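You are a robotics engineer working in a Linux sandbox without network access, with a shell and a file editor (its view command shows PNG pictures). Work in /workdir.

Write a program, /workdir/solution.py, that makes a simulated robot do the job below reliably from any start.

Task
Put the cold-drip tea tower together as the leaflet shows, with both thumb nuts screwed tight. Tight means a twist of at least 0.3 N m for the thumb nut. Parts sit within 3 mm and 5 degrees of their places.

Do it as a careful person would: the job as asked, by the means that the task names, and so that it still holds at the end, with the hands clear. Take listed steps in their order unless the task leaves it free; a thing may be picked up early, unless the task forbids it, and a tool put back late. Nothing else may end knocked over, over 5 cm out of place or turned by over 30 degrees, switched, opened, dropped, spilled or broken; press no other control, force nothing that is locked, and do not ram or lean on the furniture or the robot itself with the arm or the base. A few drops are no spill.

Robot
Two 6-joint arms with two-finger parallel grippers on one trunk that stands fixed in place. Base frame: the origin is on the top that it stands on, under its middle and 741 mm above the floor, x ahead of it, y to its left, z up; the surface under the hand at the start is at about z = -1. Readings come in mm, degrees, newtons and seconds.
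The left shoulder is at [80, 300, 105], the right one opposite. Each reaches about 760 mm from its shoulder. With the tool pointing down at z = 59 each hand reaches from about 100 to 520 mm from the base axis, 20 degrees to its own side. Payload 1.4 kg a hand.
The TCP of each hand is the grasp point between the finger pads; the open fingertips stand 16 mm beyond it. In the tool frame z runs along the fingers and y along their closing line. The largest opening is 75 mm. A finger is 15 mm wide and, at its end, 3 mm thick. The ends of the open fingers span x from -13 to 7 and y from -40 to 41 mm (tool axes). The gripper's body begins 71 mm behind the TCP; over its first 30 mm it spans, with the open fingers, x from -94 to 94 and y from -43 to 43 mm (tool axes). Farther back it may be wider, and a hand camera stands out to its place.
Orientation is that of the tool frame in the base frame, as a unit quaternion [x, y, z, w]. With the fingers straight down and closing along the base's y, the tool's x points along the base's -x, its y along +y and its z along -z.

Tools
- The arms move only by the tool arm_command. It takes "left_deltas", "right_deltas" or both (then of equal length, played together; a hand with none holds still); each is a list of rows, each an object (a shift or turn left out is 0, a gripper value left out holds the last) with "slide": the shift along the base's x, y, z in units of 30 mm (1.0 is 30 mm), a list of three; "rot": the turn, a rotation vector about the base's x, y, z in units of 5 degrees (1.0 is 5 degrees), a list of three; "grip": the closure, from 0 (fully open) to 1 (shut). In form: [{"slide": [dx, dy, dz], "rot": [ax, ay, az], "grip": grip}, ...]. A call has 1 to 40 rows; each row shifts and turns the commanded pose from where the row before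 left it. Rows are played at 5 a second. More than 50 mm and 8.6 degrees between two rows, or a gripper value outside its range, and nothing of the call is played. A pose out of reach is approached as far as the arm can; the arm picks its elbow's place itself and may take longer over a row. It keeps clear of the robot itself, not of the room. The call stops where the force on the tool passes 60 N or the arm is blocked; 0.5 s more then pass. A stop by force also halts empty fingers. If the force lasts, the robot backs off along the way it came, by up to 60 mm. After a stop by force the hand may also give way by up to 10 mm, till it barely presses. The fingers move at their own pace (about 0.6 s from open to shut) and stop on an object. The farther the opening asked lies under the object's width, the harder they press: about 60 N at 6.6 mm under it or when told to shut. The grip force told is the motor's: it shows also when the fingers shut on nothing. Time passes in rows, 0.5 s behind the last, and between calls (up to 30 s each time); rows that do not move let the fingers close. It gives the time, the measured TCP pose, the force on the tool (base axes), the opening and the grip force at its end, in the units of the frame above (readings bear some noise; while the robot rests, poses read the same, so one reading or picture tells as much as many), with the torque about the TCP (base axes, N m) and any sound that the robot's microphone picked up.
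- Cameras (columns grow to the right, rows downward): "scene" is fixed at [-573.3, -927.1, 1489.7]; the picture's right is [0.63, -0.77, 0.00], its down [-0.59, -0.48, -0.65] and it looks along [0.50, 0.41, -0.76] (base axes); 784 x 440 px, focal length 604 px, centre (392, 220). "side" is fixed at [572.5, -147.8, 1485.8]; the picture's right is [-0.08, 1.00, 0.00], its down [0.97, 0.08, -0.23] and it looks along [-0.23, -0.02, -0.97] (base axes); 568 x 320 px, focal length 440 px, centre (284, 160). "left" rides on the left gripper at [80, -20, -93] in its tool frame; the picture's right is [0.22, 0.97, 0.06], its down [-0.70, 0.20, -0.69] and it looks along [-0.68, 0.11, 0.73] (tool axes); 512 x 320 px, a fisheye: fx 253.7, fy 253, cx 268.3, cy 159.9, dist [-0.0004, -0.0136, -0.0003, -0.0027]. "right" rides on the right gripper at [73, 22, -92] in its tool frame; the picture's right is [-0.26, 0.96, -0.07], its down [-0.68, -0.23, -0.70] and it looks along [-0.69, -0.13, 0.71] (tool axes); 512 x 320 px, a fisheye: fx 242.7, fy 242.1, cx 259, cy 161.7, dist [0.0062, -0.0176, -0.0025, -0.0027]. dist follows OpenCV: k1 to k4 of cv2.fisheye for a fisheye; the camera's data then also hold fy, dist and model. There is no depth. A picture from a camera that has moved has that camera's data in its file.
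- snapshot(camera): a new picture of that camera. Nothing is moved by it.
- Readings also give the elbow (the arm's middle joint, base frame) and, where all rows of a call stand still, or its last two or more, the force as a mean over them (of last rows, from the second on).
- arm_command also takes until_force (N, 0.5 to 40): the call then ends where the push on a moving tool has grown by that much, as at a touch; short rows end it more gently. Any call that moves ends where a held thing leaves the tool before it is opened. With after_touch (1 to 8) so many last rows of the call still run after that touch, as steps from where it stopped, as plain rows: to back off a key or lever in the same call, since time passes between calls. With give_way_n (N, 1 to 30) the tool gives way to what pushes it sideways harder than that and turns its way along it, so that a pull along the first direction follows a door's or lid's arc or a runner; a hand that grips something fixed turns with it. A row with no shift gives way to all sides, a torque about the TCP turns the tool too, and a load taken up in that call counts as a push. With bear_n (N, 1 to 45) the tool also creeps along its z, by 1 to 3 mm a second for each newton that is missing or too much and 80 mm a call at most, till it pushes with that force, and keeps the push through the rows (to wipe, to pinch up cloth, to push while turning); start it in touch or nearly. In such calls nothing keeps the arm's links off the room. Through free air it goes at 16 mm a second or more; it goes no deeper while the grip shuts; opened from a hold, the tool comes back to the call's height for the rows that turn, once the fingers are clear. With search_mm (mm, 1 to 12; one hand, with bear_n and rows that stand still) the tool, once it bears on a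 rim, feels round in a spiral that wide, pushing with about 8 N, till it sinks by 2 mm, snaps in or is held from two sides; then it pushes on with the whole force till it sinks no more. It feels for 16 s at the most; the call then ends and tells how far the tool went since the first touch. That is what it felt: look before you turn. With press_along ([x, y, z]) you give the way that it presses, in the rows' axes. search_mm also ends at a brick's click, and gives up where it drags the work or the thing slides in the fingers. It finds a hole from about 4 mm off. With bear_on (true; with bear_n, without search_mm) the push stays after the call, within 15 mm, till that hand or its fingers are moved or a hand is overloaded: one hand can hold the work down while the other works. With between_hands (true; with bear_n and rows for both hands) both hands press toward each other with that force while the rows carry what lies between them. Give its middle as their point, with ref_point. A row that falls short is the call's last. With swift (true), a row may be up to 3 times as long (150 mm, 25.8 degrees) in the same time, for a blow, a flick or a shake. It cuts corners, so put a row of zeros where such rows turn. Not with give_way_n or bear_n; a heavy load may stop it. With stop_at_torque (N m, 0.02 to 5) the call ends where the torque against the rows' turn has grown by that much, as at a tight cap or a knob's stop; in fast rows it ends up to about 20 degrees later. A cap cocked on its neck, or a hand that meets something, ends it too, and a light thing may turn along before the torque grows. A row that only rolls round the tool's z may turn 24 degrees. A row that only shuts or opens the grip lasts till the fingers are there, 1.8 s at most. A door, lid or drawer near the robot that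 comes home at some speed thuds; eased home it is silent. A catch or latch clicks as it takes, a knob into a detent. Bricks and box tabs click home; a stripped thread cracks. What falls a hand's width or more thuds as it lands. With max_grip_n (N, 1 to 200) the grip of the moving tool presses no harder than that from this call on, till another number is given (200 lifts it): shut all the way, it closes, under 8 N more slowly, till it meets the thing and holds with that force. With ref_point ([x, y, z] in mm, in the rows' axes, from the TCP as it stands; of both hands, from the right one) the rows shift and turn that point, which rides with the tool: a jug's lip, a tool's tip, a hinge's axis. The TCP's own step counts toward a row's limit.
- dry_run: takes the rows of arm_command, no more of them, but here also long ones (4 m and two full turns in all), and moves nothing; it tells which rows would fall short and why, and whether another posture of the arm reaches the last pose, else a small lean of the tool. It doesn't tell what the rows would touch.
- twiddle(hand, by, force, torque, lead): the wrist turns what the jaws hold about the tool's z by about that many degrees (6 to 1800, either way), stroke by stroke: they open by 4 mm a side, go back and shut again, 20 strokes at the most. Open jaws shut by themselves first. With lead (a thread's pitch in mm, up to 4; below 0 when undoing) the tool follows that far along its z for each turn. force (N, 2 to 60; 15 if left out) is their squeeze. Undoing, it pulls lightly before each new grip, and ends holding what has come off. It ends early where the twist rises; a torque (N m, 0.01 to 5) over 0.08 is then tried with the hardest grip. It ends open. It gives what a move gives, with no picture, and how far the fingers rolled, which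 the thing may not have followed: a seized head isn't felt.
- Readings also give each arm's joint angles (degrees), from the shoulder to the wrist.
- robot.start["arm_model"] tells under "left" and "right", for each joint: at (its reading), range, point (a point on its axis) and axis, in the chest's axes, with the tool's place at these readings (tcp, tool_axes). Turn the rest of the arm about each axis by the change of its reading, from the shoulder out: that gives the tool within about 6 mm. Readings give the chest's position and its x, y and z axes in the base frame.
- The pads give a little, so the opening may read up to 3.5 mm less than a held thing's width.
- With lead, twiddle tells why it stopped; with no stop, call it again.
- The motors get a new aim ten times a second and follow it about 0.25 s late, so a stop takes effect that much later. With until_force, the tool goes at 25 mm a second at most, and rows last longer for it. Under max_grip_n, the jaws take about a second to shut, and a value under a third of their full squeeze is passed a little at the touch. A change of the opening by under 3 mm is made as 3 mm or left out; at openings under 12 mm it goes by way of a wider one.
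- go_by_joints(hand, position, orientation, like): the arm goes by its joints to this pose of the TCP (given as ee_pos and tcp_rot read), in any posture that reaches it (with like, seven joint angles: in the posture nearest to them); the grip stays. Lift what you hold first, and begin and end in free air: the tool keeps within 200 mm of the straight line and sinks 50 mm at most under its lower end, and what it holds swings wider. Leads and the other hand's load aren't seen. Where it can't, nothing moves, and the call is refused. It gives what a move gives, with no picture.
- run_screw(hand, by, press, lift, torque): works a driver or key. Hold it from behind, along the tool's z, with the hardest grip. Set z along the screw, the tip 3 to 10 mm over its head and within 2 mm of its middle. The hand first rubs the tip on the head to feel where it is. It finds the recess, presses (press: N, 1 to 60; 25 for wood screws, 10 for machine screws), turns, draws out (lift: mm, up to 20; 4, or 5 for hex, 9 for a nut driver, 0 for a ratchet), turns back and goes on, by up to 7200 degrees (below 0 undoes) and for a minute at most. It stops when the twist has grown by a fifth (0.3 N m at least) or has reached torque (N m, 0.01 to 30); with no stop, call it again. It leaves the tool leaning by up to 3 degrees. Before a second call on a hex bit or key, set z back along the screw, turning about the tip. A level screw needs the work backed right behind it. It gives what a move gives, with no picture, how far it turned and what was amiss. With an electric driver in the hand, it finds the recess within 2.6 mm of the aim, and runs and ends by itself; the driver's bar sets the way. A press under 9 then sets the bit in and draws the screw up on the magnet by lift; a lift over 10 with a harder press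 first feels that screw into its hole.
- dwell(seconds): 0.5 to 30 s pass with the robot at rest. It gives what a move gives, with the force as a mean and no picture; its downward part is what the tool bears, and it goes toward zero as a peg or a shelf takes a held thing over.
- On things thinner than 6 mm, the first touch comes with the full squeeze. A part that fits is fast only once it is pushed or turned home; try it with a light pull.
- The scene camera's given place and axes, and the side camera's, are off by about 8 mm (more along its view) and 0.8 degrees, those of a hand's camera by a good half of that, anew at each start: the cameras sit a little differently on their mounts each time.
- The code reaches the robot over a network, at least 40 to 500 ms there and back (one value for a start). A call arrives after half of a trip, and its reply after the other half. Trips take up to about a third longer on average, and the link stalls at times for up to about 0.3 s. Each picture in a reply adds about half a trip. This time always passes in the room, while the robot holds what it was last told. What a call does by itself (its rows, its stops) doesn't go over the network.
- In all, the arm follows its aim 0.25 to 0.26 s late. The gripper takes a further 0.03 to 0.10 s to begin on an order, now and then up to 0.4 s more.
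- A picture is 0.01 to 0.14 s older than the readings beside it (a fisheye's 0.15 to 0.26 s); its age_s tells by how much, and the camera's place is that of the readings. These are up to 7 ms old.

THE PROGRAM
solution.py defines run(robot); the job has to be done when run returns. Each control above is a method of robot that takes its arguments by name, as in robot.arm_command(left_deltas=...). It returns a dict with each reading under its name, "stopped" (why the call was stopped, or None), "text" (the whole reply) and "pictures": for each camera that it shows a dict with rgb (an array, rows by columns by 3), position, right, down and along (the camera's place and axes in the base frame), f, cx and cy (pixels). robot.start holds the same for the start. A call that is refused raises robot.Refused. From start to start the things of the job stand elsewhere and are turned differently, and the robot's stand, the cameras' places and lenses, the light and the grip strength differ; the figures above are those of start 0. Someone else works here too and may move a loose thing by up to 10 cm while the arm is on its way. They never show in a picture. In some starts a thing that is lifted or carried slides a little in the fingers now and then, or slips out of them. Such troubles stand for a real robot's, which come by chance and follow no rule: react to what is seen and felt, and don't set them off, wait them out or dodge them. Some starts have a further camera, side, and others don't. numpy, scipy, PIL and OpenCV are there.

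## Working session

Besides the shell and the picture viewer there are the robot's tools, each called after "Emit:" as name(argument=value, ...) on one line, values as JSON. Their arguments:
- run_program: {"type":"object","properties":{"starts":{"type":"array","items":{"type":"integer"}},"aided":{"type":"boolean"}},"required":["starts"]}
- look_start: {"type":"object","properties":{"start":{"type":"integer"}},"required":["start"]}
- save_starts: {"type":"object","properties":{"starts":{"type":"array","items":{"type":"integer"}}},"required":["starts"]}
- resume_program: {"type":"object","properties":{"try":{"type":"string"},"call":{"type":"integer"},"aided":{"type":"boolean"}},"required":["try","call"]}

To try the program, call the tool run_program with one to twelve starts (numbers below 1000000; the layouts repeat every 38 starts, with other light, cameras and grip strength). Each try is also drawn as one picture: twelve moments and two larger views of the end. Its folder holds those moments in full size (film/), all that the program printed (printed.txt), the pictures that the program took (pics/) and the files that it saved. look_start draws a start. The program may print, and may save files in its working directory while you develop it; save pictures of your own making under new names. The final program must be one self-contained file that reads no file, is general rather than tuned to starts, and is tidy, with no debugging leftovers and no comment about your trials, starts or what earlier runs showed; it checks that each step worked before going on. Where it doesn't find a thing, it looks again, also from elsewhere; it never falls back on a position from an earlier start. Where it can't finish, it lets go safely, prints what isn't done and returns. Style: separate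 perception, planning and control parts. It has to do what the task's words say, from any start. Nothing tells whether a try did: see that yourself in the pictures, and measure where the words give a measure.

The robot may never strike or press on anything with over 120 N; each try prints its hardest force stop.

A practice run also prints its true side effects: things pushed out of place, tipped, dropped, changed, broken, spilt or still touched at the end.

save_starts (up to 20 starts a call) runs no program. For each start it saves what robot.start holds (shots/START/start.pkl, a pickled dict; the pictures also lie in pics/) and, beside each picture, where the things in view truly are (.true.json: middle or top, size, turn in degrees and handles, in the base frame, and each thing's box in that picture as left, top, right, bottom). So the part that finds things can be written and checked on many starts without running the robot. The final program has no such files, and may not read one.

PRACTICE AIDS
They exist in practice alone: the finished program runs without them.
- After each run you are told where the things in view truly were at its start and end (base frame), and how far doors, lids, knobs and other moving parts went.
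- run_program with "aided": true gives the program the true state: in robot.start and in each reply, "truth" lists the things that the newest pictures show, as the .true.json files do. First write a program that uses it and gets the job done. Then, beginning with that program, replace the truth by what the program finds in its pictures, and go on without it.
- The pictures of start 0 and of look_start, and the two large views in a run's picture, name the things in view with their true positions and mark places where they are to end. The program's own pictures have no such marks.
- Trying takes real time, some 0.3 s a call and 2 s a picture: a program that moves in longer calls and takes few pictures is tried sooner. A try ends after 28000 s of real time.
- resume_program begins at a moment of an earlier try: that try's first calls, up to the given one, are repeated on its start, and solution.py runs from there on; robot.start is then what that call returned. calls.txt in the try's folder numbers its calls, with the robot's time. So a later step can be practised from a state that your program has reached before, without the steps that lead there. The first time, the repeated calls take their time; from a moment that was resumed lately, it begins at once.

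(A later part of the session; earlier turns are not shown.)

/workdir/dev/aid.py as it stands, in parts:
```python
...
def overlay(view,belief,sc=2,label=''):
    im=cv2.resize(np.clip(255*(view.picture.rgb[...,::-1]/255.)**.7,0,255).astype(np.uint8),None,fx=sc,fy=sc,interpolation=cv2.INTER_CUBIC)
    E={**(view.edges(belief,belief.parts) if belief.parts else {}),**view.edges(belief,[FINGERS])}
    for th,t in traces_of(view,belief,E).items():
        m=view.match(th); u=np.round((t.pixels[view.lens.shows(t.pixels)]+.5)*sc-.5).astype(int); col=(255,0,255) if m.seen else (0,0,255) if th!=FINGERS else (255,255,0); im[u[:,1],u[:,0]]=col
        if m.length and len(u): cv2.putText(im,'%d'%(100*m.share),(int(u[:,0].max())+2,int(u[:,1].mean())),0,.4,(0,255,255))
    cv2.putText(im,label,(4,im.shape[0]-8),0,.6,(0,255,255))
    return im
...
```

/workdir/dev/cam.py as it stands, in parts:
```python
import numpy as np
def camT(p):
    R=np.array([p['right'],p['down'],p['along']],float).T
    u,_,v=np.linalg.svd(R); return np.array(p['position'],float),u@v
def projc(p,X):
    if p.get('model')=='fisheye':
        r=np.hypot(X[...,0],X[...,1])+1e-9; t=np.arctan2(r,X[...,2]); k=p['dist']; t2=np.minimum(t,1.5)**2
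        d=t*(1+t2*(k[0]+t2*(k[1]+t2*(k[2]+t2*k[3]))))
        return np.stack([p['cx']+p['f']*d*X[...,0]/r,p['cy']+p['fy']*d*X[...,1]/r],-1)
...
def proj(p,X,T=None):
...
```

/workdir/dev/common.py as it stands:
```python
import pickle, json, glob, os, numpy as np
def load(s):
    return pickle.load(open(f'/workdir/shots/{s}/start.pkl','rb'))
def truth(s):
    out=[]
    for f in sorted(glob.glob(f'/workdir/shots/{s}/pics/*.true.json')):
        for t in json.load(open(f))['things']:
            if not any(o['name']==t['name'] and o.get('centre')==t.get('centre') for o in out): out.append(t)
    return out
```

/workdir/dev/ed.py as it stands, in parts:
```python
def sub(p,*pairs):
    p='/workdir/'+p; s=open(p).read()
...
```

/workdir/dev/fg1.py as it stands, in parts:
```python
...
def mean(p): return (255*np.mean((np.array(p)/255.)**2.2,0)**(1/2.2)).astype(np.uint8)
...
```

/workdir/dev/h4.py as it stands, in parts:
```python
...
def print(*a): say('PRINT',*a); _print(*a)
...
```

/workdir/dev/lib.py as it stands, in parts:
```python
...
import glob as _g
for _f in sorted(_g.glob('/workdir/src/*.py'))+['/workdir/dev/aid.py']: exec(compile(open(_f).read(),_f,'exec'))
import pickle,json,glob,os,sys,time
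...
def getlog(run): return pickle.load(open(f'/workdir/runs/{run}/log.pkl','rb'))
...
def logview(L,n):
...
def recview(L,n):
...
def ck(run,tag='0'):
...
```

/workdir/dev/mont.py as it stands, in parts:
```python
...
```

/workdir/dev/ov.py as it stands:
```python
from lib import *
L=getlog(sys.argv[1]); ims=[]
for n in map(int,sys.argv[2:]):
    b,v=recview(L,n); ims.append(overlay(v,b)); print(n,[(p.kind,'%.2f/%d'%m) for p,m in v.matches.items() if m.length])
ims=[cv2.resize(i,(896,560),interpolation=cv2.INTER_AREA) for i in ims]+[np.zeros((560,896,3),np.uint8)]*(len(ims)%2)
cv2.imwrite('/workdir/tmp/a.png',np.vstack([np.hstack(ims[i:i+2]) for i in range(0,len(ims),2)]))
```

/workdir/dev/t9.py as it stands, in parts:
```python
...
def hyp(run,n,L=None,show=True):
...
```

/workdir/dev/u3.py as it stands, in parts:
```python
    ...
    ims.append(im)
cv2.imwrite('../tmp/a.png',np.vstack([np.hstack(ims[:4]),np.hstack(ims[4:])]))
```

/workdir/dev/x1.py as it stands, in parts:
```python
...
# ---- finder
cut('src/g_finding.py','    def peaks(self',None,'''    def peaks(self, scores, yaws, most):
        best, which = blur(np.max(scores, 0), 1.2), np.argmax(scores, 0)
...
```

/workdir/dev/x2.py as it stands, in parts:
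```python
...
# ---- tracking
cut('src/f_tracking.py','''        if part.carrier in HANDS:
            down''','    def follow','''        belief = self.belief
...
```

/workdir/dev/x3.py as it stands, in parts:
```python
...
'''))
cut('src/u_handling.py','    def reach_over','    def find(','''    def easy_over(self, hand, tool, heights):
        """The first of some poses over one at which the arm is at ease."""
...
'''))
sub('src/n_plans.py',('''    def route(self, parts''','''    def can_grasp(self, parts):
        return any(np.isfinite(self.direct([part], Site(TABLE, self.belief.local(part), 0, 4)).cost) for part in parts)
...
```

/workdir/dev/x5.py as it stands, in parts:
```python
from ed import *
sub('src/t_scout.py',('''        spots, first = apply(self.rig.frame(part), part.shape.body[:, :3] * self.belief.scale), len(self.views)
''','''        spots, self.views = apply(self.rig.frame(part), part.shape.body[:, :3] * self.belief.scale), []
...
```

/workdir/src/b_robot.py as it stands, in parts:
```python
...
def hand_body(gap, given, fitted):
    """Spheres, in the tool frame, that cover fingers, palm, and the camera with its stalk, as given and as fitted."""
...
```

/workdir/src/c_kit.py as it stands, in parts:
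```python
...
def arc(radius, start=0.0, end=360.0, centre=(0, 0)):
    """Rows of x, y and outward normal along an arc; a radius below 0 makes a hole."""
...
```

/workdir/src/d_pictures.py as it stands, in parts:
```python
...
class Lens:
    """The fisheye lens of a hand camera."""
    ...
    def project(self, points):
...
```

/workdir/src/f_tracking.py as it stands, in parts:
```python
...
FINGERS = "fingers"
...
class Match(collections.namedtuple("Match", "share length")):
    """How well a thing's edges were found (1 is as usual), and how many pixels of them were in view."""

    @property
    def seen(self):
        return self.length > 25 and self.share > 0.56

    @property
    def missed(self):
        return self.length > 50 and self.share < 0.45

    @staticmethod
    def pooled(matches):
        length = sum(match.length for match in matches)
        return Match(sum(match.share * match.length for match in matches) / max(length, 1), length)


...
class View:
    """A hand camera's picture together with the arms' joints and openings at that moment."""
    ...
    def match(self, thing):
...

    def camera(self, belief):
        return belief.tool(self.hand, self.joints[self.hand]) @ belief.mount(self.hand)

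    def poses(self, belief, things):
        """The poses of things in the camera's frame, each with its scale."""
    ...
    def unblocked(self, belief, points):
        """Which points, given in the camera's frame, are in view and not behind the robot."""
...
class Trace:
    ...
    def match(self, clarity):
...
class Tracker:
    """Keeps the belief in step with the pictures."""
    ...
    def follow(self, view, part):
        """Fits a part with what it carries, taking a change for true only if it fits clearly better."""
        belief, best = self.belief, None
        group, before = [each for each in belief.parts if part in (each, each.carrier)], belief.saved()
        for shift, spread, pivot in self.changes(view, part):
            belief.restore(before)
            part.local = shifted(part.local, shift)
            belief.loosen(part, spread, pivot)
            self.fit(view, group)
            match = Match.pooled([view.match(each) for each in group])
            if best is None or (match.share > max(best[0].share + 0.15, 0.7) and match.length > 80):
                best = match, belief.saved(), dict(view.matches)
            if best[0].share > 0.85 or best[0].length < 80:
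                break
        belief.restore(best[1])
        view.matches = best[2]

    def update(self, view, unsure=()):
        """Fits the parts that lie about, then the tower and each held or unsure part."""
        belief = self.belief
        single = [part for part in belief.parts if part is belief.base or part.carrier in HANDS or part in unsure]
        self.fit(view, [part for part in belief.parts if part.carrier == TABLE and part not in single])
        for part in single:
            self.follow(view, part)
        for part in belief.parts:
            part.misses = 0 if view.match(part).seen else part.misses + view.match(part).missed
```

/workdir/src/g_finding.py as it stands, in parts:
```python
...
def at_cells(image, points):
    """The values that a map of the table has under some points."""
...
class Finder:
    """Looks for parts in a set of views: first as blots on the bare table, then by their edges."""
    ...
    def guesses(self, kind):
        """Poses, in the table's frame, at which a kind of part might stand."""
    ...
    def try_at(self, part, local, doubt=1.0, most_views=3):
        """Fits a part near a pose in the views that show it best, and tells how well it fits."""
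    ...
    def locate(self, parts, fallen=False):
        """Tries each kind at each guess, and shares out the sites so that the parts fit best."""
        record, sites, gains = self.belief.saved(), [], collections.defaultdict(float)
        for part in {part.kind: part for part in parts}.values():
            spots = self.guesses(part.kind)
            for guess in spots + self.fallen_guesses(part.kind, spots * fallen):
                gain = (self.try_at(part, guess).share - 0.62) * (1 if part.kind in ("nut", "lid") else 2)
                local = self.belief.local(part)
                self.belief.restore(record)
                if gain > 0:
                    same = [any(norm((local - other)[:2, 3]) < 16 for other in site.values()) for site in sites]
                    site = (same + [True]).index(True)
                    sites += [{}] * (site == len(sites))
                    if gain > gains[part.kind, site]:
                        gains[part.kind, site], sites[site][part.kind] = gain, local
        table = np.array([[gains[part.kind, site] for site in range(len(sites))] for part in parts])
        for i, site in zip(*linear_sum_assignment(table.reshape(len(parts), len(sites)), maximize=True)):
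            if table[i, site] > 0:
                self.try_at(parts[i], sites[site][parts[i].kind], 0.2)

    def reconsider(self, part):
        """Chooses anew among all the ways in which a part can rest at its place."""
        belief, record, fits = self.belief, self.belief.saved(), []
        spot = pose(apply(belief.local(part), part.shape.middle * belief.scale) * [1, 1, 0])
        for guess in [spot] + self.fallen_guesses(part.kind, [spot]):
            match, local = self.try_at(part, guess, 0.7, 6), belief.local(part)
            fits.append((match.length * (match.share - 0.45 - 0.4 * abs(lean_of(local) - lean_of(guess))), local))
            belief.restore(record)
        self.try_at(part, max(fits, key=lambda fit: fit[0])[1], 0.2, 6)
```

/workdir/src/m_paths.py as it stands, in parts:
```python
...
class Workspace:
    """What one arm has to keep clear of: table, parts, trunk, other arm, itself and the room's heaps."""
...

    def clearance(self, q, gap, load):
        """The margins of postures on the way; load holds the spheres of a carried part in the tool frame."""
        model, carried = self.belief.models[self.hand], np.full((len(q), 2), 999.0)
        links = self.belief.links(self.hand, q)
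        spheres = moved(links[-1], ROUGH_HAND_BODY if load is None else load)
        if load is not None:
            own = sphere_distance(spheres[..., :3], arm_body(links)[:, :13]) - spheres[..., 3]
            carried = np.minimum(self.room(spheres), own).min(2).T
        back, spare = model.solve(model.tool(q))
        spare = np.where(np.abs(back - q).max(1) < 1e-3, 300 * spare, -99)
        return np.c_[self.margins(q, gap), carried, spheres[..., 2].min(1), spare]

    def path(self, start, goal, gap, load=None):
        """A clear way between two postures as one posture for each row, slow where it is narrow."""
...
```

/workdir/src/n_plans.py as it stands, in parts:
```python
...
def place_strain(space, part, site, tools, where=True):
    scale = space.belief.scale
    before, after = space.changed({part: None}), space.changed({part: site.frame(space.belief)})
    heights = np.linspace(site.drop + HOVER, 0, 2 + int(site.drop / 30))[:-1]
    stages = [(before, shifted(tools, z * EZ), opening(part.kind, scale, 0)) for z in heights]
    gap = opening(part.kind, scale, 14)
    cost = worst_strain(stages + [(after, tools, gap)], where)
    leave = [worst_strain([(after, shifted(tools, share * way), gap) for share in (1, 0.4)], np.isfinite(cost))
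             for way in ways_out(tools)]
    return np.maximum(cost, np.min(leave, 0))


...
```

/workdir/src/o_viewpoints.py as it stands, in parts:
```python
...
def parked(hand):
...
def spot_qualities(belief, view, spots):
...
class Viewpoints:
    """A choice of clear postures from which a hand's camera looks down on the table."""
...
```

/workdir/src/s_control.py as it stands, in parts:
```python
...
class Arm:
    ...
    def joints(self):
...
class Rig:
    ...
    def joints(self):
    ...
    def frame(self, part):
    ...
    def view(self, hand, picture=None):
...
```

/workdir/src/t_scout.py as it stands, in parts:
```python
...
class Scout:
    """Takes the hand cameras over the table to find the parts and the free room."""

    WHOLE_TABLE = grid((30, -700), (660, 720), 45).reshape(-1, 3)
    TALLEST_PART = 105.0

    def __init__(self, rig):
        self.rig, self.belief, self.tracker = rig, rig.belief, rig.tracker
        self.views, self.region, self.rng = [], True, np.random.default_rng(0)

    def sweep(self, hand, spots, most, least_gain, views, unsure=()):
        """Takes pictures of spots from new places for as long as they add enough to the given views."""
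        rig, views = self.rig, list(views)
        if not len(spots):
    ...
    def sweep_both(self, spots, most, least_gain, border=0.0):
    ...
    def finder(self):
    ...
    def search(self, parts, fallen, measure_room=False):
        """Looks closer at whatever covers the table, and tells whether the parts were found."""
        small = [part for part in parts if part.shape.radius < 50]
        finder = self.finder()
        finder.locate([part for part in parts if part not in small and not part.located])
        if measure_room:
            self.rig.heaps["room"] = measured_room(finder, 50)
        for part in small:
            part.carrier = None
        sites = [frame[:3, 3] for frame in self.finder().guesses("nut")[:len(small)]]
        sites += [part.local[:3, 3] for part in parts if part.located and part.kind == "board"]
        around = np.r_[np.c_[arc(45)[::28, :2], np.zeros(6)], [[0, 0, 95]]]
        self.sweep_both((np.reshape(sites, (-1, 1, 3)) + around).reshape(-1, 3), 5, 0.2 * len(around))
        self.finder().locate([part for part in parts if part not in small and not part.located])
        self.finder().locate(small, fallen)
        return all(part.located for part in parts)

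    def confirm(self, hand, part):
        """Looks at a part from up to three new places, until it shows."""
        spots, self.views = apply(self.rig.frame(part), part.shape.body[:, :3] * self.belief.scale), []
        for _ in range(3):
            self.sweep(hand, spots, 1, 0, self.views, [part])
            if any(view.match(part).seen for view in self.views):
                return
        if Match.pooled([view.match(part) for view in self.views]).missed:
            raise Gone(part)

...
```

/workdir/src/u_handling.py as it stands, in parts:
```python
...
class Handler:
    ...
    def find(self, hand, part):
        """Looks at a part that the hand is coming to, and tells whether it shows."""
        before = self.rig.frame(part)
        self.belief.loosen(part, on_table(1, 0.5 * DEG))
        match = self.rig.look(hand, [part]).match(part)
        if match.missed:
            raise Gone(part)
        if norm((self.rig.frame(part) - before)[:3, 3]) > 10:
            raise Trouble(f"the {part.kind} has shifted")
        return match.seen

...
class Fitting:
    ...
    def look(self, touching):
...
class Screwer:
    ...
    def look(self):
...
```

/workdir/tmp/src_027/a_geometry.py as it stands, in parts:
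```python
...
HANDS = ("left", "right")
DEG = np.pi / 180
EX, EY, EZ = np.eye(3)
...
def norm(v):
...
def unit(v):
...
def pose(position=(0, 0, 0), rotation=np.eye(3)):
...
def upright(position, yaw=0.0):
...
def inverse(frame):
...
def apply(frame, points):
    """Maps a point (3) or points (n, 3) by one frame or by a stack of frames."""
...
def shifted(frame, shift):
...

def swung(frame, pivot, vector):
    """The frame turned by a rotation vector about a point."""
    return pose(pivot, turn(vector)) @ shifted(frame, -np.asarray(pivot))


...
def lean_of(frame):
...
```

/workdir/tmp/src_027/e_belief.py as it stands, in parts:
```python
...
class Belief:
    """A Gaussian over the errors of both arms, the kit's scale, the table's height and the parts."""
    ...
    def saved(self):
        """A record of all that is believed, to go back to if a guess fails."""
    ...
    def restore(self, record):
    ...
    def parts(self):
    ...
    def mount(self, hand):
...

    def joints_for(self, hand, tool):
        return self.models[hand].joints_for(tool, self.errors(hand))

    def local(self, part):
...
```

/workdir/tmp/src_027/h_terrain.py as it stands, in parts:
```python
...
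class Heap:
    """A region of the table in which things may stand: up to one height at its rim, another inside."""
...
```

```bash
cd /workdir; cat > /tmp/e.py <<'E'
import sys; sys.path.insert(0,'/workdir/dev')
from ed import *
sub('src/a_geometry.py',('''def swung(''','''def step_length(step):
    """A step's size in mm, with its turn taken at the length of a hand."""
    return norm(step[:3]) + 200 * norm(step[3:])


def swung('''))
sub('src/e_belief.py',('''    def joints_for(self''','''    def hand_body(self, hand, gap):
        return hand_body(gap, self.models[hand].bracket, self.mount(hand))

    def joints_for(self'''))
E
python /tmp/e.py; cd dev; ./n.sh 028_start63 183 203; cat > x.py <<'E'
from t9 import *
L=getlog('028_start63'); N=[n for n in range(180,192) if 'rec' in L[n][2]]
L[191][2]['rec']['state']=L[N[-2]][2]['rec']['state'];L[191][2]['rec']['parts']=L[N[-2]][2]['rec']['parts']
hyp('',191,L)
E
python x.py; python ov.py 028_start63 189 191
```

```text
 look 185 r t619 gap49.9 [-1.2 2.4 -5.1] | short beaker 116%/576 [-426.1 -9.6 81.4] lean 0.4 err[ 0.4 -0.2 -0.5]
 look 187 r t629 gap49.9 [0.9 0.1 0.4] | short beaker 99%/577 [ 0.0 4.5 162.1] lean 5.2 err[ 1.1 -0.2 0.0] tilt4 | base 79% err[-0.3 -0.2 -0.1]
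 look 191 r t635 gap49.9 [-0.2 -2.1 -2.7] | short beaker 106%/204 [ 0.4 4.9 89.3] lean 0.9 err[ -4.9 -0.4 -46.7] tilt1 | base 79% err[-0.4 -0.3 -0.1]
 look 194 r t642 gap49.9 [-1.0 -2.7 -5.9] | short beaker 51%/404 [ 1.0 0.3 134.6] lean 0.2 err[ -5.6 -1.3 -46.1] | base 87% err[-0.3 -0.3 -0.1]
 look 196 r t644 gap49.9 [1.2 3.2 2.7] | short beaker 54%/392 [ -0.0 0.1 133.9] lean 0.2 err[ -5.3 -1.3 -45.9] | base 83% err[-0.3 -0.3 -0.1]
 look 198 r t649 gap49.9 [1.4 1.4 0.9] | short beaker 57%/384 [ -1.5 1.2 124.4] lean 0.1 err[ -6.4 -0.6 -45.7] | base 85% err[-0.3 -0.1 -0.1]
 look 200 r t652 gap49.9 [1.0 2.4 1.7] | short beaker 89%/220 [ 0.2 -0.8 112.7] lean 0.4 err[ -4.5 -1.2 -46.7] | base 73% err[-0.1 -0.5 -0.1]
 look 203 r t658 gap64.9 [-1.6 -3.8 -5.1] | short beaker 115%/77 [ -0.3 0.2 113.5] lean 0.1 err[ 1.6 -0.7 -0.9] | base 91% err[-0.2 -0.3 -0.1]
STEP leaf press t658 cpu501
pick right tilt 30 cost 1.1 
0 0.83/568 [ 0.39 -0.19 -0.62]
[ 0. -0.  0.] 0.84/576 [ 0.78 -0.11 -0.74]
[ 5.67 -0.    5.65] 0.86/577 [ 0.73 -0.13 -0.75]
[11.33 -0.   11.29] 0.86/578 [ 0.8 -0.1 -0.8]
[17.   -0.   16.94] 0.86/577 [ 0.82 -0.1  -0.78]
[22.67 -0.   22.59] 1.06/204 [ -5.    -0.28 -46.73]
0 0.84/574 [ 0.71 -0.13 -0.73]Traceback (most recent call last):
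  File "/workdir/dev/ov.py", line 4, in <module>
    b,v=recview(L,n); ims.append(overlay(v,b)); print(n,[(p.kind,'%.2f/%d'%m) for p,m in v.matches.items() if m.length])
        ~~~~~~~^^^^^
  File "/workdir/dev/lib.py", line 19, in recview
    d=L[n][2]['rec']; b=Belief(L[0][2]); b.covariance*=0; v=logview(L,n)
      ~~~~~~~^^^^^^^
KeyError: 'rec'
```

View /workdir/tmp/a.png

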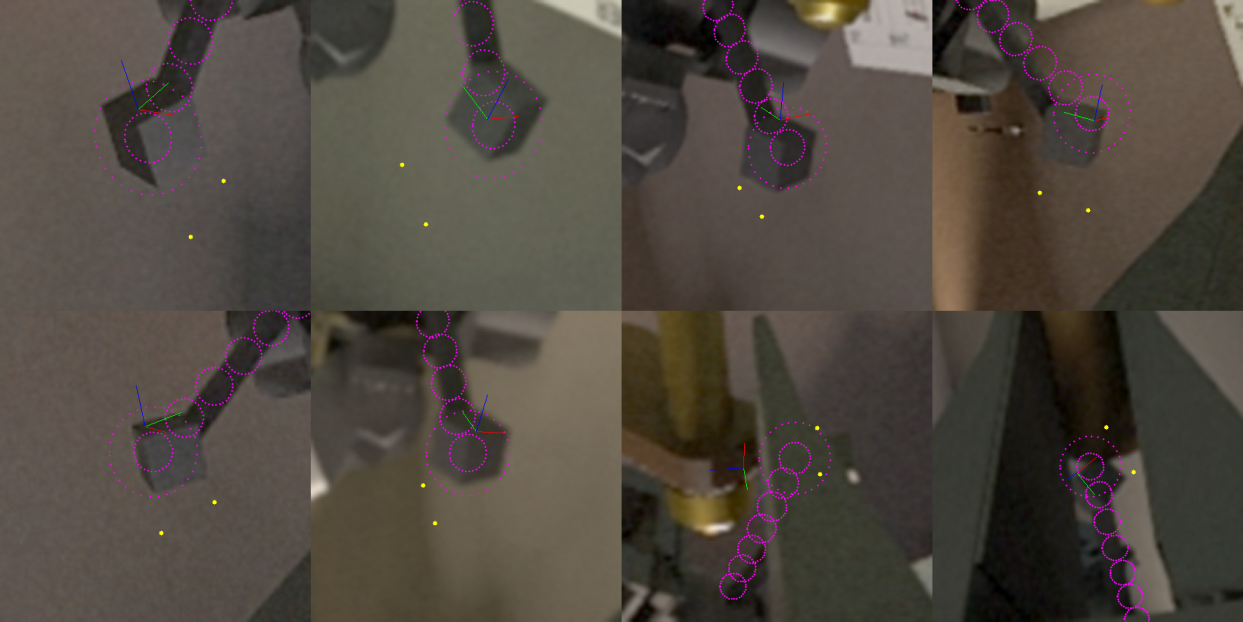

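```bash
cd /workdir; cat > /tmp/e.py <<'E'
import sys; sys.path.insert(0,'/workdir/dev')
from ed import *
sub('src/f_tracking.py',('''    @staticmethod
    def pooled(''','''    @property
    def surplus(self):
        return self.length * (self.share - 0.45)

    def beats(self, other):
        return self.share > max(other.share + 0.15, 0.7) and self.length > 80 and self.surplus > other.surplus

    @staticmethod
    def pooled('''),
('''    def camera(self, belief):''','''    def whole_match(self, part):
        """The match of a part together with what it carries."""
        load = [thing for thing in self.matches if thing != FINGERS and thing.carrier is part]
        return Match.pooled([self.match(each) for each in [part] + load])

    def camera(self, belief):'''),
('''            match = Match.pooled([view.match(each) for each in group])
            if best is None or (match.share > max(best[0].share + 0.15, 0.7) and match.length > 80):
                best = match, belief.saved(), dict(view.matches)
''','''            if best is None or view.whole_match(part).beats(best[0]):
                best = view.whole_match(part), belief.saved(), dict(view.matches)
'''),
('''            part.misses = 0 if view.match(part).seen else part.misses + view.match(part).missed
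''','''            match = view.whole_match(part)
            part.misses = 0 if match.seen else part.misses + match.missed
'''))
sub('src/g_finding.py',('''match.length * (match.share - 0.45 - 0.4 * abs(lean_of(local) - lean_of(guess))), local))''','''match.surplus - 0.4 * match.length * abs(lean_of(local) - lean_of(guess)), local))'''))
sub('src/t_scout.py',('''            if any(view.match(part).seen for view in self.views):
                return
        if Match.pooled([view.match(part) for view in self.views]).missed:''','''            if any(view.whole_match(part).seen for view in self.views):
                return
        if Match.pooled([view.whole_match(part) for view in self.views]).missed:'''))
sub('src/u_handling.py',('match = self.rig.look(hand, [part]).match(part)','match = self.rig.look(hand, [part]).whole_match(part)'))
E
python /tmp/e.py; cd dev; grep -n "STEP\|PRINT" ../runs/028_start63/notes.txt; cat g4.py; cat > x.py <<'E'
from lib import *
L=getlog('028_start63'); b,H=ck('028_start63','0'); n0=pickle.load(open('../runs/028_start63/ck_0.pkl','rb'))['n']
N=[n for n in range(n0) if 'rec' in L[n][2]]; print(N)
T={}
for n in N:
    for t in L[n][2]['truth']: T[t['name'],tuple(np.round(np.array(t['centre'])/20))]=t
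for t in T.values(): print(t['name'],t['centre'],t['size'])
for n in N: print(n,L[n][2]['rec']['hand'][0],[ (k[:4],*l[:2,3].round().astype(int).tolist()) for k,c,l in L[n][2]['rec']['parts'] if c and k in('nut',)],[k for k,c,l in L[n][2]['rec']['parts'] if not c][:3])
E
python x.py
```

```text
33:STEP carafe t273 cpu416
44:STEP lower shelf t351 cpu424
59:STEP short beaker t417 cpu430
65:PRINT short beaker: the short beaker has slipped
70:PRINT short beaker: the short beaker is not where it was
79:PRINT short beaker: the nut is not where it was
99:STEP leaf press t658 cpu501
103:PRINT leaf press: the press is not where it was
121:STEP first sleeve t762 cpu516
138:STEP second sleeve t830 cpu522
152:STEP upper shelf t890 cpu526
166:STEP first thumb nut t944 cpu530
239:STEP second thumb nut t1358 cpu554
240:PRINT second thumb nut: the second thumb nut cannot be brought within reach
247:PRINT second thumb nut: the second thumb nut cannot be brought within reach
327:STEP tall beaker t2078 cpu948
339:STEP lid t2137 cpu955
350:PRINT The tower is complete.
from g3 import *
for run in sys.argv[1:]:
    L=getlog(run); N=[i for i,e in enumerate(L) if 'rec' in e[2]]; print(run); detect(L,N[:28])
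[6, 8, 10, 12, 14, 16, 19, 21, 23, 25, 27, 29, 32, 34, 36, 39, 41, 43, 45, 47, 49, 51, 54, 56, 58, 61, 63, 65, 68, 70, 72]
marble tower base [275.0, -51.0, 120.0] [216.0, 123.0, 245.0]
glass carafe [42.0, -141.0, 43.0] [59.0, 59.0, 91.0]
walnut shelf [260.0, 181.0, 4.0] [189.0, 76.0, 12.0]
walnut shelf [400.0, 176.0, 4.0] [189.0, 76.0, 12.0]
short glass beaker [318.0, -490.0, 32.0] [51.0, 51.0, 68.0]
tall glass beaker [199.0, -412.0, 46.0] [60.0, 60.0, 97.0]
leaf press [238.0, -278.0, 32.0] [42.0, 42.0, 68.0]
walnut lid [436.0, -183.0, 14.0] [61.0, 61.0, 32.0]
brass sleeve [255.0, 302.0, 50.0] [19.0, 19.0, 84.0]
brass sleeve [322.0, 329.0, 50.0] [19.0, 19.0, 84.0]
thumb nut [502.0, -66.0, 10.0] [29.0, 29.0, 24.0]
thumb nut [449.0, 298.0, 10.0] [29.0, 29.0, 24.0]
leaflet [582.0, -482.0, 126.0] [406.0, 186.0, 257.0]
peg board [302.0, 322.0, 12.0] [51.0, 123.0, 29.0]
green serving beaker [220.0, 879.0, 26.0] [57.0, 57.0, 57.0]
tea leaf carton [634.0, 342.0, 61.0] [285.0, 203.0, 127.0]
kitchen printer [228.0, -958.0, 59.0] [130.0, 160.0, 122.0]
ribbon carton [649.0, 722.0, 50.0] [298.0, 189.0, 104.0]
6 r [] ['base', 'shelf', 'shelf']
8 r [] ['base', 'shelf', 'shelf']
10 r [] ['base', 'shelf', 'shelf']
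12 r [] ['base', 'shelf', 'shelf']
14 r [] ['base', 'shelf', 'shelf']
16 r [] ['base', 'shelf', 'shelf']
19 l [] ['base', 'shelf', 'shelf']
21 l [] ['base', 'shelf', 'shelf']
23 l [] ['base', 'shelf', 'shelf']
25 l [] ['base', 'shelf', 'shelf']
27 l [] ['base', 'shelf', 'shelf']
29 l [] ['base', 'shelf', 'shelf']
32 l [] ['shelf', 'shelf', 'board']
34 l [] ['shelf', 'shelf', 'board']
36 l [] ['sleeve', 'sleeve', 'lid']
39 r [] ['sleeve', 'sleeve', 'lid']
41 r [] ['sleeve', 'sleeve', 'lid']
43 r [] ['sleeve', 'sleeve', 'lid']
45 r [] ['sleeve', 'sleeve', 'lid']
47 r [('nut', 449, 298)] ['nut']
49 r [('nut', 449, 298)] ['nut']
51 r [('nut', 449, 298)] ['nut']
54 l [('nut', 449, 298)] ['nut']
56 l [('nut', 449, 298)] ['nut']
58 l [('nut', 449, 298)] ['nut']
61 r [('nut', 450, 298)] ['nut']
63 r [('nut', 450, 298)] ['nut']
65 r [('nut', 450, 298)] ['nut']
68 l [('nut', 450, 298)] ['nut']
70 l [('nut', 450, 298)] ['nut']
72 l [('nut', 450, 298)] ['nut']
```

```bash
cd /workdir/dev; cat > x.py <<'E'
from lib import *
run='028_start63'; L=getlog(run); N=[n for n in range(46) if 'rec' in L[n][2]]
b,_=recview(L,47); b.covariance=ck(run)[0].covariance; V=[logview(L,n) for n in N]
part=[p for p in b.kit if not p.located][0]
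F=Finder(Tracker(b),V); G=F.guesses('nut'); print([g[:2,3] for g in G]); rec=b.saved()
t=np.array([502,-66,0.])
print(F.try_at(part,pose(t)),b.frame(part)[:3,3])
q=np.array([at_cells(q,t[None])[0] for q in F.qualities]); print(q)
m=np.uint8(255*F.bare.clip(0,1))[100:350,20:210].T[::-1,::-1]
ims=[cv2.cvtColor(cv2.resize(m,(768,480)),cv2.COLOR_GRAY2BGR)]+[cv2.resize(overlay(V[i],b),(768,480),interpolation=cv2.INTER_AREA) for i in np.argsort(-q)[:3]]
cv2.imwrite('/workdir/tmp/a.png',np.vstack([np.hstack(ims[:2]),np.hstack(ims[2:])]))
E
python x.py; sed -n 55,121p ../src/d_pictures.py
```

```text
[array([504., -64.]), array([ 508., -288.]), array([540., 216.]), array([548., 472.]), array([ 52., 560.]), array([104., 552.]), array([ 664., -288.]), array([ 492., -660.]), array([736., -92.]), array([  12., -292.]), array([488., 544.])]
Match(share=np.float64(0.5405204115530048), length=np.float64(277.8013318023081)) [501.22 -64.68  -2.93]
[0.   0.   0.31 0.   0.32 0.   0.   0.   0.   0.   0.   0.21 0.3  0.31 0.   0.   0.39 0.   0.4 ]
    """A picture as lightness, redness and yellowness, with ways to find edges in it."""

    GAMMA = 2.2
    MIX = np.array([[0.35, 0.45, 0.2], [1.8, -1.8, 0], [0.55, 0.55, -1.1]], np.float32)

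    def __init__(self, rgb):
        self.rgb = rgb
        self.light = blur((rgb / np.float32(255)) ** self.GAMMA, 0.6)
        smooth = blur(self.colour_of(self.light), 0.7)
        dx, dy = (cv2.Sobel(smooth, -1, i, 1 - i, scale=1 / 8) for i in (1, 0))
        xx, yy, xy = (dx * dx).sum(2), (dy * dy).sum(2), (dx * dy).sum(2)
        self.grain = max(float(np.sqrt(np.percentile((xx + yy)[:, 60:-60], 35))), 0.003)
        self.lines = np.dstack([xx - yy, 2 * xy]) / (xx + yy + (2.5 * self.grain + 0.012) ** 2)[..., None]

    def smooth_lines(self, width):
        """The field of edge directions (as doubled angles), blurred over some pixels."""
        return blur(self.lines, width)

    def colour_of(self, light):
        return np.log(light ** (1 / self.GAMMA) + 0.16) @ self.MIX.T

    def tints(self):
        return np.log(blur(self.rgb / np.float32(255), 1.0) + 0.02) @ self.MIX.T

    def bareness(self, grey, free):
        """How much each pixel looks like a green or blue table top (about 1)."""
        colour = self.tints() - grey
        green = -colour[..., 1] - 1.5 * np.maximum(np.abs(colour[..., 2]) - 0.12, 0)
        table = sample(green, free)
        usual = np.median(np.r_[table[table > 0.17], np.full(200, 0.35)])
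        bare = np.maximum((green / usual - 0.3) / 0.6, np.minimum((-colour[..., 2] - 0.3) / 0.15, 1))
        return np.float32(np.clip(bare, 0, 2) * (self.rgb[..., :2].max(2) < 225))

    def find_edges(self, pixels, normals, widths, reach):
        """Offsets along the normals to the likeliest edges nearby, and how clear these are.

        An edge with a width is a wire, which shows as two opposite steps.  Edges are
        chosen by their colour contrast and placed in linear light, where blur does
        not shift them.
        """
        steps = np.arange(-np.ceil(reach) - 3, np.ceil(reach) + 3.1, 0.5)
        across, wire = normals[:, None, ::-1] * [1, -1], widths[:, None] > 0
        half = wire * np.maximum(widths[:, None] / 2, 1)
        spots = pixels[:, None] + np.array([steps - half, steps + half])[..., None] * normals[:, None]
        light = sum(sample(self.light, spots + k * across) for k in (-1.3, 0, 1.3)) / 3

        def response(profiles):
            first, second = (profiles[:, :, 4:] - profiles[:, :, :-4]) / 4
            second = np.where(wire[..., None], -second, second)
            return first + second, first - second

        steps, rows = steps[2:-2], np.arange(len(pixels))[:, None]
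        change, lopsided = response(self.colour_of(light))
        golden = wire * 0.25 * (change[..., 1] + change[..., 2])
        strength = np.maximum(norm(change) - 0.6 * norm(lopsided) + golden, 0)
        merit = (np.sqrt(strength) * np.exp(-0.7 * (steps / reach) ** 2)
                 * (strength == ndimage.maximum_filter1d(strength, 3)))
        best = merit[:, 3:-3].argmax(1)[:, None] + 3
        height = (strength * (merit > 0))[rows, best][:, 0]
        wanted = change[rows, best] @ self.MIX / (light.mean(0)[rows, best + 2] + 0.005)
        signal = (response(light)[0] * wanted).sum(2)
        best = best + signal[rows, best + np.arange(-2, 3)].argmax(1)[:, None] - 2
        left, middle, right = signal[rows, best + np.arange(-1, 2)].T
        fine = 0.25 * (left - right) / np.minimum(left - 2 * middle + right, -1e-9)
        clear = height ** 3 / (height ** 3 + (2.5 * self.grain + 0.006) ** 3)
        return steps[best[:, 0]] + np.clip(fine, -0.3, 0.3), clear * np.where(np.abs(fine) < 0.3, 1, 0.3)
```

View /workdir/tmp/a.png

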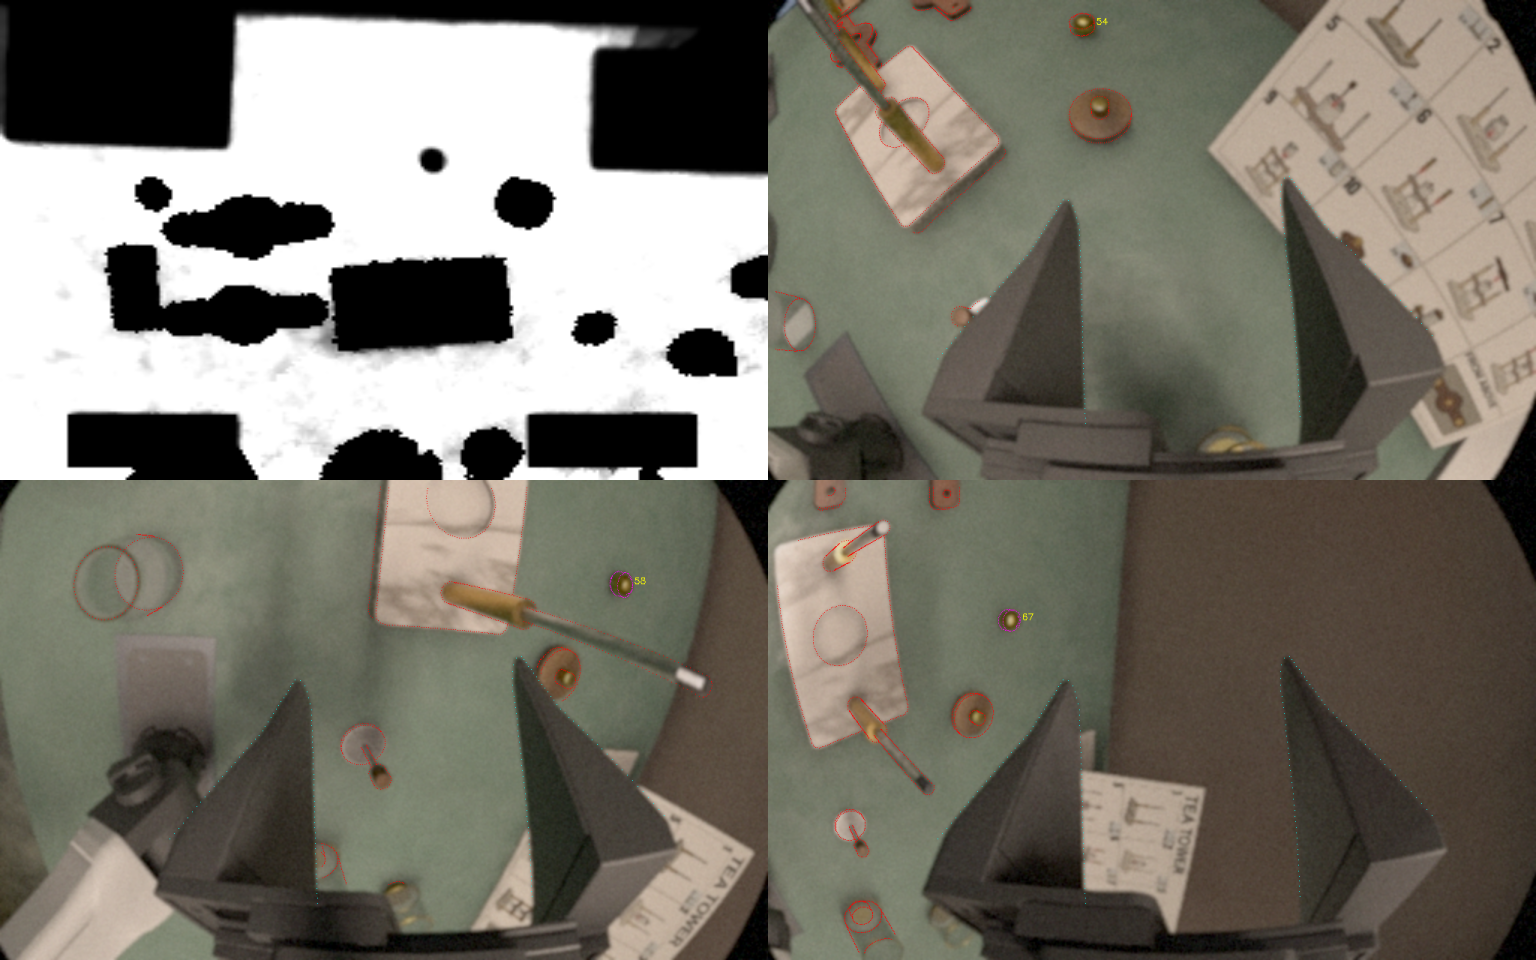

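```bash
cd /workdir; cat src/o_viewpoints.py; cat dev/g3.py; grep -n "CLARITY" -A3 src/c_kit.py
```

```text
# =============================================================================
# Planning: where to look from
# =============================================================================

def parked(hand):
    return np.array([50 if hand == "left" else -50, -22, 70, 55, 0, 0]) * DEG


def rising(belief, hand, q):
    """Tool poses that take a hand straight up and, near the top, tip it forward about its camera."""
    tool = belief.tool(hand, q)
    eye, axis = (tool @ belief.mount(hand))[:3, 3], turn_about(EZ, q[0]) @ -EY
    return np.array([shifted(swung(tool, eye, axis * np.interp(z, [240, 360], [0, 55 * DEG])), (z - eye[2]) * EZ)
                     for z in np.linspace(eye[2], 360, 16)[1:]])


def close_views(space, spot, gap):
    """Tool poses all round a spot on the table that bring the camera near it."""
    tilts = np.arange(30, -46, -15) * DEG
    tools = np.array([[hold(spot + 55 * EZ, heading * DEG, tilt) for tilt in tilts] for heading in range(-180, 180, 45)])
    costs = space.strain(tools, gap) - tilts
    return [row[cost.argmin()] for row, cost in zip(tools, costs) if cost.min() < 2]


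def spot_qualities(belief, view, spots):
    camera = view.camera(belief)
    return view.unblocked(belief, apply(inverse(camera), spots)) * view_quality(spots - camera[:3, 3])


class Viewpoints:
    """A choice of clear postures from which a hand's camera looks down on the table."""

    def __init__(self, space, here, rng):
        self.belief, self.here, hand = space.belief, here, space.hand
        q = rng.uniform(np.array([-120, -50, 20, -82, -72, -110]) * DEG,
                        np.array([120, 70, 150, 82, 72, 110]) * DEG, (25000, 6))
        tools = self.belief.tool(hand, q)
        cameras = tools @ self.belief.mount(hand)
        usable = cameras[:, 2, :3] @ unit([0, -0.3, 1]) < -0.6
        usable &= (np.abs(cameras[:, :3, 3] - (280, 0, 370)) < (270, 600, 190)).all(1)
        usable = np.flatnonzero(np.isfinite(space.strain(tools, here.gaps[hand], usable)))
        usable = usable[(space.margins(q[usable], here.gaps[hand]) > space.ON_THE_WAY[:6] + 6).all(1)]
        self.postures, self.cameras = q[usable], cameras[usable]

    def best(self, spots, views, start):
        """The posture that best shows the spots which the views so far show least, and its gain."""
        belief, here, eyes = self.belief, self.here, self.cameras[:, :3, 3]
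        need, fresh = np.ones(len(spots)), np.exp(-joint_distance(self.postures, start) / 4000)
        for view in views:
            need *= np.exp(-spot_qualities(belief, view, spots))
            fresh *= np.minimum(norm(eyes - view.camera(belief)[:3, 3]) / 100, 1)
        shown = past_the_hand(here.lens, belief.mount(here.hand), here.gaps[here.hand],
                              apply(inverse(self.cameras), spots))
        hopes = fresh * ((shown * (1 - np.exp(-view_quality(spots - eyes[:, None])))) @ need)
        gains = {}
        for i in np.argsort(-hopes)[:40]:
            view = View(here.hand, here.lens, {**here.joints, here.hand: self.postures[i]}, here.gaps)
            gains[i] = fresh[i] * (1 - np.exp(-spot_qualities(belief, view, spots))) @ need
        choice = max(gains, key=gains.get)
        return self.postures[choice], gains[choice]
from lib import *
np.set_printoptions(precision=1)
def report(b,T):
    O=tobjs(T,tscale(T)); out=[]
    for p in b.kit:
        if not p.located: out.append(p.kind+':MISSING'); continue
        k,G=min(O,key=lambda o:norm(o[1][:2,3]-b.frame(p)[:2,3])+5*(o[0]!=p.kind)); d=norm(G[:2,3]-b.frame(p)[:2,3])
        out.append('%.0f'%d if k==p.kind and d<12 else '%s:WRONG(%s %.0f)'%(p.kind,k,d))
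    return ' '.join(out)
def detect(L,N):
    s0=L[0][2]; b=Belief(s0); tr=Tracker(b); t0=time.time()
    J={h:b.models[h].rest_joints for h in HANDS}
    for h in HANDS: tr.fit(View(h,Lens(s0['pictures'][h]),J,dict(left=75,right=75),Picture(s0['pictures'][h]['rgb'])),[FINGERS])
    V=[logview(L,n) for n in N]
    for group in (b.kit[:1],b.kit[1:4],b.kit[4:]): Finder(tr,V).locate(group)
    print(len(N),'time %.0f'%(time.time()-t0),report(b,s0['truth'])); return b,V
if __name__=='__main__':
  for run in sys.argv[1:]:
    L=getlog('017_start'+run); N=[i for i,e in enumerate(L) if 'rec' in e[2]]; print(run); detect(L,N[:10]); detect(L,N[:20])
254:CLARITY = {"base": 0.85, "shelf": 0.87, "board": 0.82, "carafe": 0.62, "short beaker": 0.65,
255-           "tall beaker": 0.68, "press": 0.75, "lid": 0.72, "sleeve": 0.75, "nut": 0.72}
256-# Pairs of profile points (radius, z) on which a part can rest when it has fallen over.
257-SIDES = {"carafe": [(28.5, 0, 28.5, 50)], "sleeve": [(9, 0, 9, 82)], "press": [(20.2, 5.3, 7, 65)],
```

```bash
cd /workdir; cat > /tmp/e.py <<'E'
import sys; sys.path.insert(0,'/workdir/dev')
from ed import *
sub('src/t_scout.py',('''        around = np.r_[np.c_[arc(45)[::28, :2], np.zeros(6)], [[0, 0, 95]]]
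        self.sweep_both((np.reshape(sites, (-1, 1, 3)) + around).reshape(-1, 3), 5, 0.2 * len(around))
''','''        self.sweep_both((np.reshape(sites, (-1, 1, 3)) + self.AROUND).reshape(-1, 3), 5, 0.2 * len(self.AROUND))
'''),('''        self.finder().locate(small, fallen)
        return all(part.located for part in parts)
''','''        self.finder().locate(small, fallen)
        missing = [part for part in small if not part.located]
        if missing:
            for frame in self.finder().guesses("nut")[:len(missing)]:
                self.sweep("left" if frame[1, 3] > 0 else "right", frame[:3, 3] + self.AROUND / 2, 3, 0, [])
            self.finder().locate(missing, fallen)
        return all(part.located for part in parts)
'''),('''    TALLEST_PART = 105.0
''','''    AROUND = np.r_[np.c_[arc(45)[::28, :2], np.zeros(6)], [[0, 0, 95]]]
    TALLEST_PART = 105.0
'''))
sub('src/g_finding.py',('''                local = self.belief.local(part)
                self.belief.restore(record)
                if gain > 0:
                    same = [any(norm((local - other)[:2, 3]) < 16 for other in site.values()) for site in sites]
                    site = (same + [True]).index(True)
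                    sites += [{}] * (site == len(sites))
                    if gain > gains[part.kind, site]:
                        gains[part.kind, site], sites[site][part.kind] = gain, local
''','''                local = self.belief.local(part)
                self.belief.restore(record)
                if gain > 0:
                    middle = apply(local, part.shape.middle)[:2]
                    site = ([norm(middle - other) < 24 for other in sites] + [True]).index(True)
                    sites += [middle] * (site == len(sites))
                    if gain > gains[part.kind, site]:
                        gains[part.kind, site], poses[part.kind, site] = gain, local
'''),('''        record, sites, gains = self.belief.saved(), [], collections.defaultdict(float)
''','''        record, sites, gains, poses = self.belief.saved(), [], collections.defaultdict(float), {}
'''),('self.try_at(parts[i], sites[site][parts[i].kind], 0.2)','self.try_at(parts[i], poses[parts[i].kind, site], 0.2)'))
sub('src/m_paths.py',('''    def clearance(self, q, gap, load):''','''    def stretch(self, tools):
        """A cost for a nearly straight elbow, with which the hand wavers in fine moves."""
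        elbow = self.belief.joints_for(self.hand, tools)[0][..., 2]
        return 1.5 * np.exp(-((elbow - 28 * DEG) / (15 * DEG)) ** 2)

    def clearance(self, q, gap, load):'''))
sub('src/n_plans.py',('    return np.maximum(cost, np.min(leave, 0))\n','    return np.maximum(cost, np.min(leave, 0)) + (site.drop > 0) * space.stretch(shifted(tools, site.drop * EZ))\n'))
E
python /tmp/e.py; cd dev; cat > x.py <<'E'
from lib import *
run='028_start63'; L=getlog(run); b,v=recview(L,47); H=ck(run)[1]; H['u']=Heap(True,105,105)
J={'left':parked('left'),'right':v.joints['right']}; v.joints=J
for spot in ([502,-66,0.],[449,-298,0],[150,-450,0],[60,-140,0]):
    vp=Viewpoints(Workspace(b,list(H.values()),'right',J),v,np.random.default_rng(0)); V=[]; S=np.array(spot)+Scout.AROUND/2
    for i in range(3):
        q,g=vp.best(S,V,J['right']); V.append(View('right',v.lens,{**J,'right':q},v.gaps)); print(len(vp.postures),V[-1].camera(b)[:3,3],spot_qualities(b,V[-1],S).mean())
E
python x.py; python g4.py 028_start52 028_start57 2>&1 | tail -4
```

```text
245 [367.99 -21.51 237.43] 1.2248799367137353
245 [513.77 -73.   241.99] 1.3305588259789036
245 [516.84  32.62 273.23] 1.1197652002036542
245 [ 324.76 -418.    263.76] 0.9352897121677957
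245 [ 389.56 -314.34  318.68] 0.892258335055636
245 [ 421.26 -461.67  280.02] 0.882183742323402
245 [ 106.37 -489.06  263.53] 1.2888095378601432
245 [ 255.44 -371.17  225.25] 1.3833846796553109
245 [ 242.27 -494.43  276.13] 1.0972958793122636
245 [ 129.97 -115.63  278.98] 1.144321905494372
245 [  29.13 -167.33  296.36] 1.0569077751714515
245 [ 181.99 -278.71  256.37] 0.9434731110760078
028_start52
28 time 23 1 2 1 board:WRONG(sleeve 23) 2 1 lid:MISSING 2 1 1 1 1 1
028_start57
28 time 27 1 2 2 3 4 3 1 2 2 2 carafe:WRONG(carafe 13) 2 2
```

```bash
cd /workdir/dev; cat > u5.py <<'E'
from lib import *
ims=[]
for run in sys.argv[1:]:
    L=getlog(run); t=[t for e in L for t in e[2].get('truth',[]) if t['name']=='leaflet'][0]; b=Belief(L[0][2])
    w,d,h=t['size']; F=upright(t['centre'],t['yaw']*DEG)
    u,v=np.meshgrid(np.linspace(-.53,.53,640),np.linspace(.55,-.55,420))
    P=apply(F,np.dstack([u*w,v*d*.85-d*.075,v*h]).reshape(-1,3)); S=P.reshape(420,640,3)[30:-30:40,30:-30:40].reshape(-1,3); nrm=F[:3,:3]@unit([0,-h,d*.85]); best=(0,)
    lens={h:Lens(L[0][2]['pictures'][h]) for h in HANDS}
    for n,e in enumerate(L):
        if 'rec' not in e[2]: continue
        r=e[2]['rec']; b.state=r['state']; V=View(r['hand'],lens[r['hand']],r['joints'],r['gaps']); C=V.camera(b)
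        if any(c==r['hand'] for k,c,l in r['parts']) or n>330: continue
        ray=C[:3,3]-S; sc=(V.unblocked(b,apply(inverse(C),S)).mean())**3*((unit(ray)@nrm).clip(0)/norm(ray)**2).mean()
        if sc>best[0]: best=(sc,n,C)
    V=logview(L,best[1]); px=V.lens.project(apply(inverse(best[2]),P)).reshape(420,640,2).astype(np.float32)
    im=cv2.remap(np.ascontiguousarray(V.picture.rgb[...,::-1]),px,None,cv2.INTER_CUBIC); im=np.uint8((im/np.percentile(im,90,axis=(0,1))*235).clip(0,255)); cv2.putText(im,run[-2:],(5,20),0,.7,(0,0,255),2); ims.append(im)
cv2.imwrite('../tmp/a.png',np.vstack([np.hstack(ims[i:i+3]) for i in range(0,len(ims),3)]))
E
python u5.py $(for s in $(seq 52 63); do echo 028_start$s; done)
```

```text
(no output)
```

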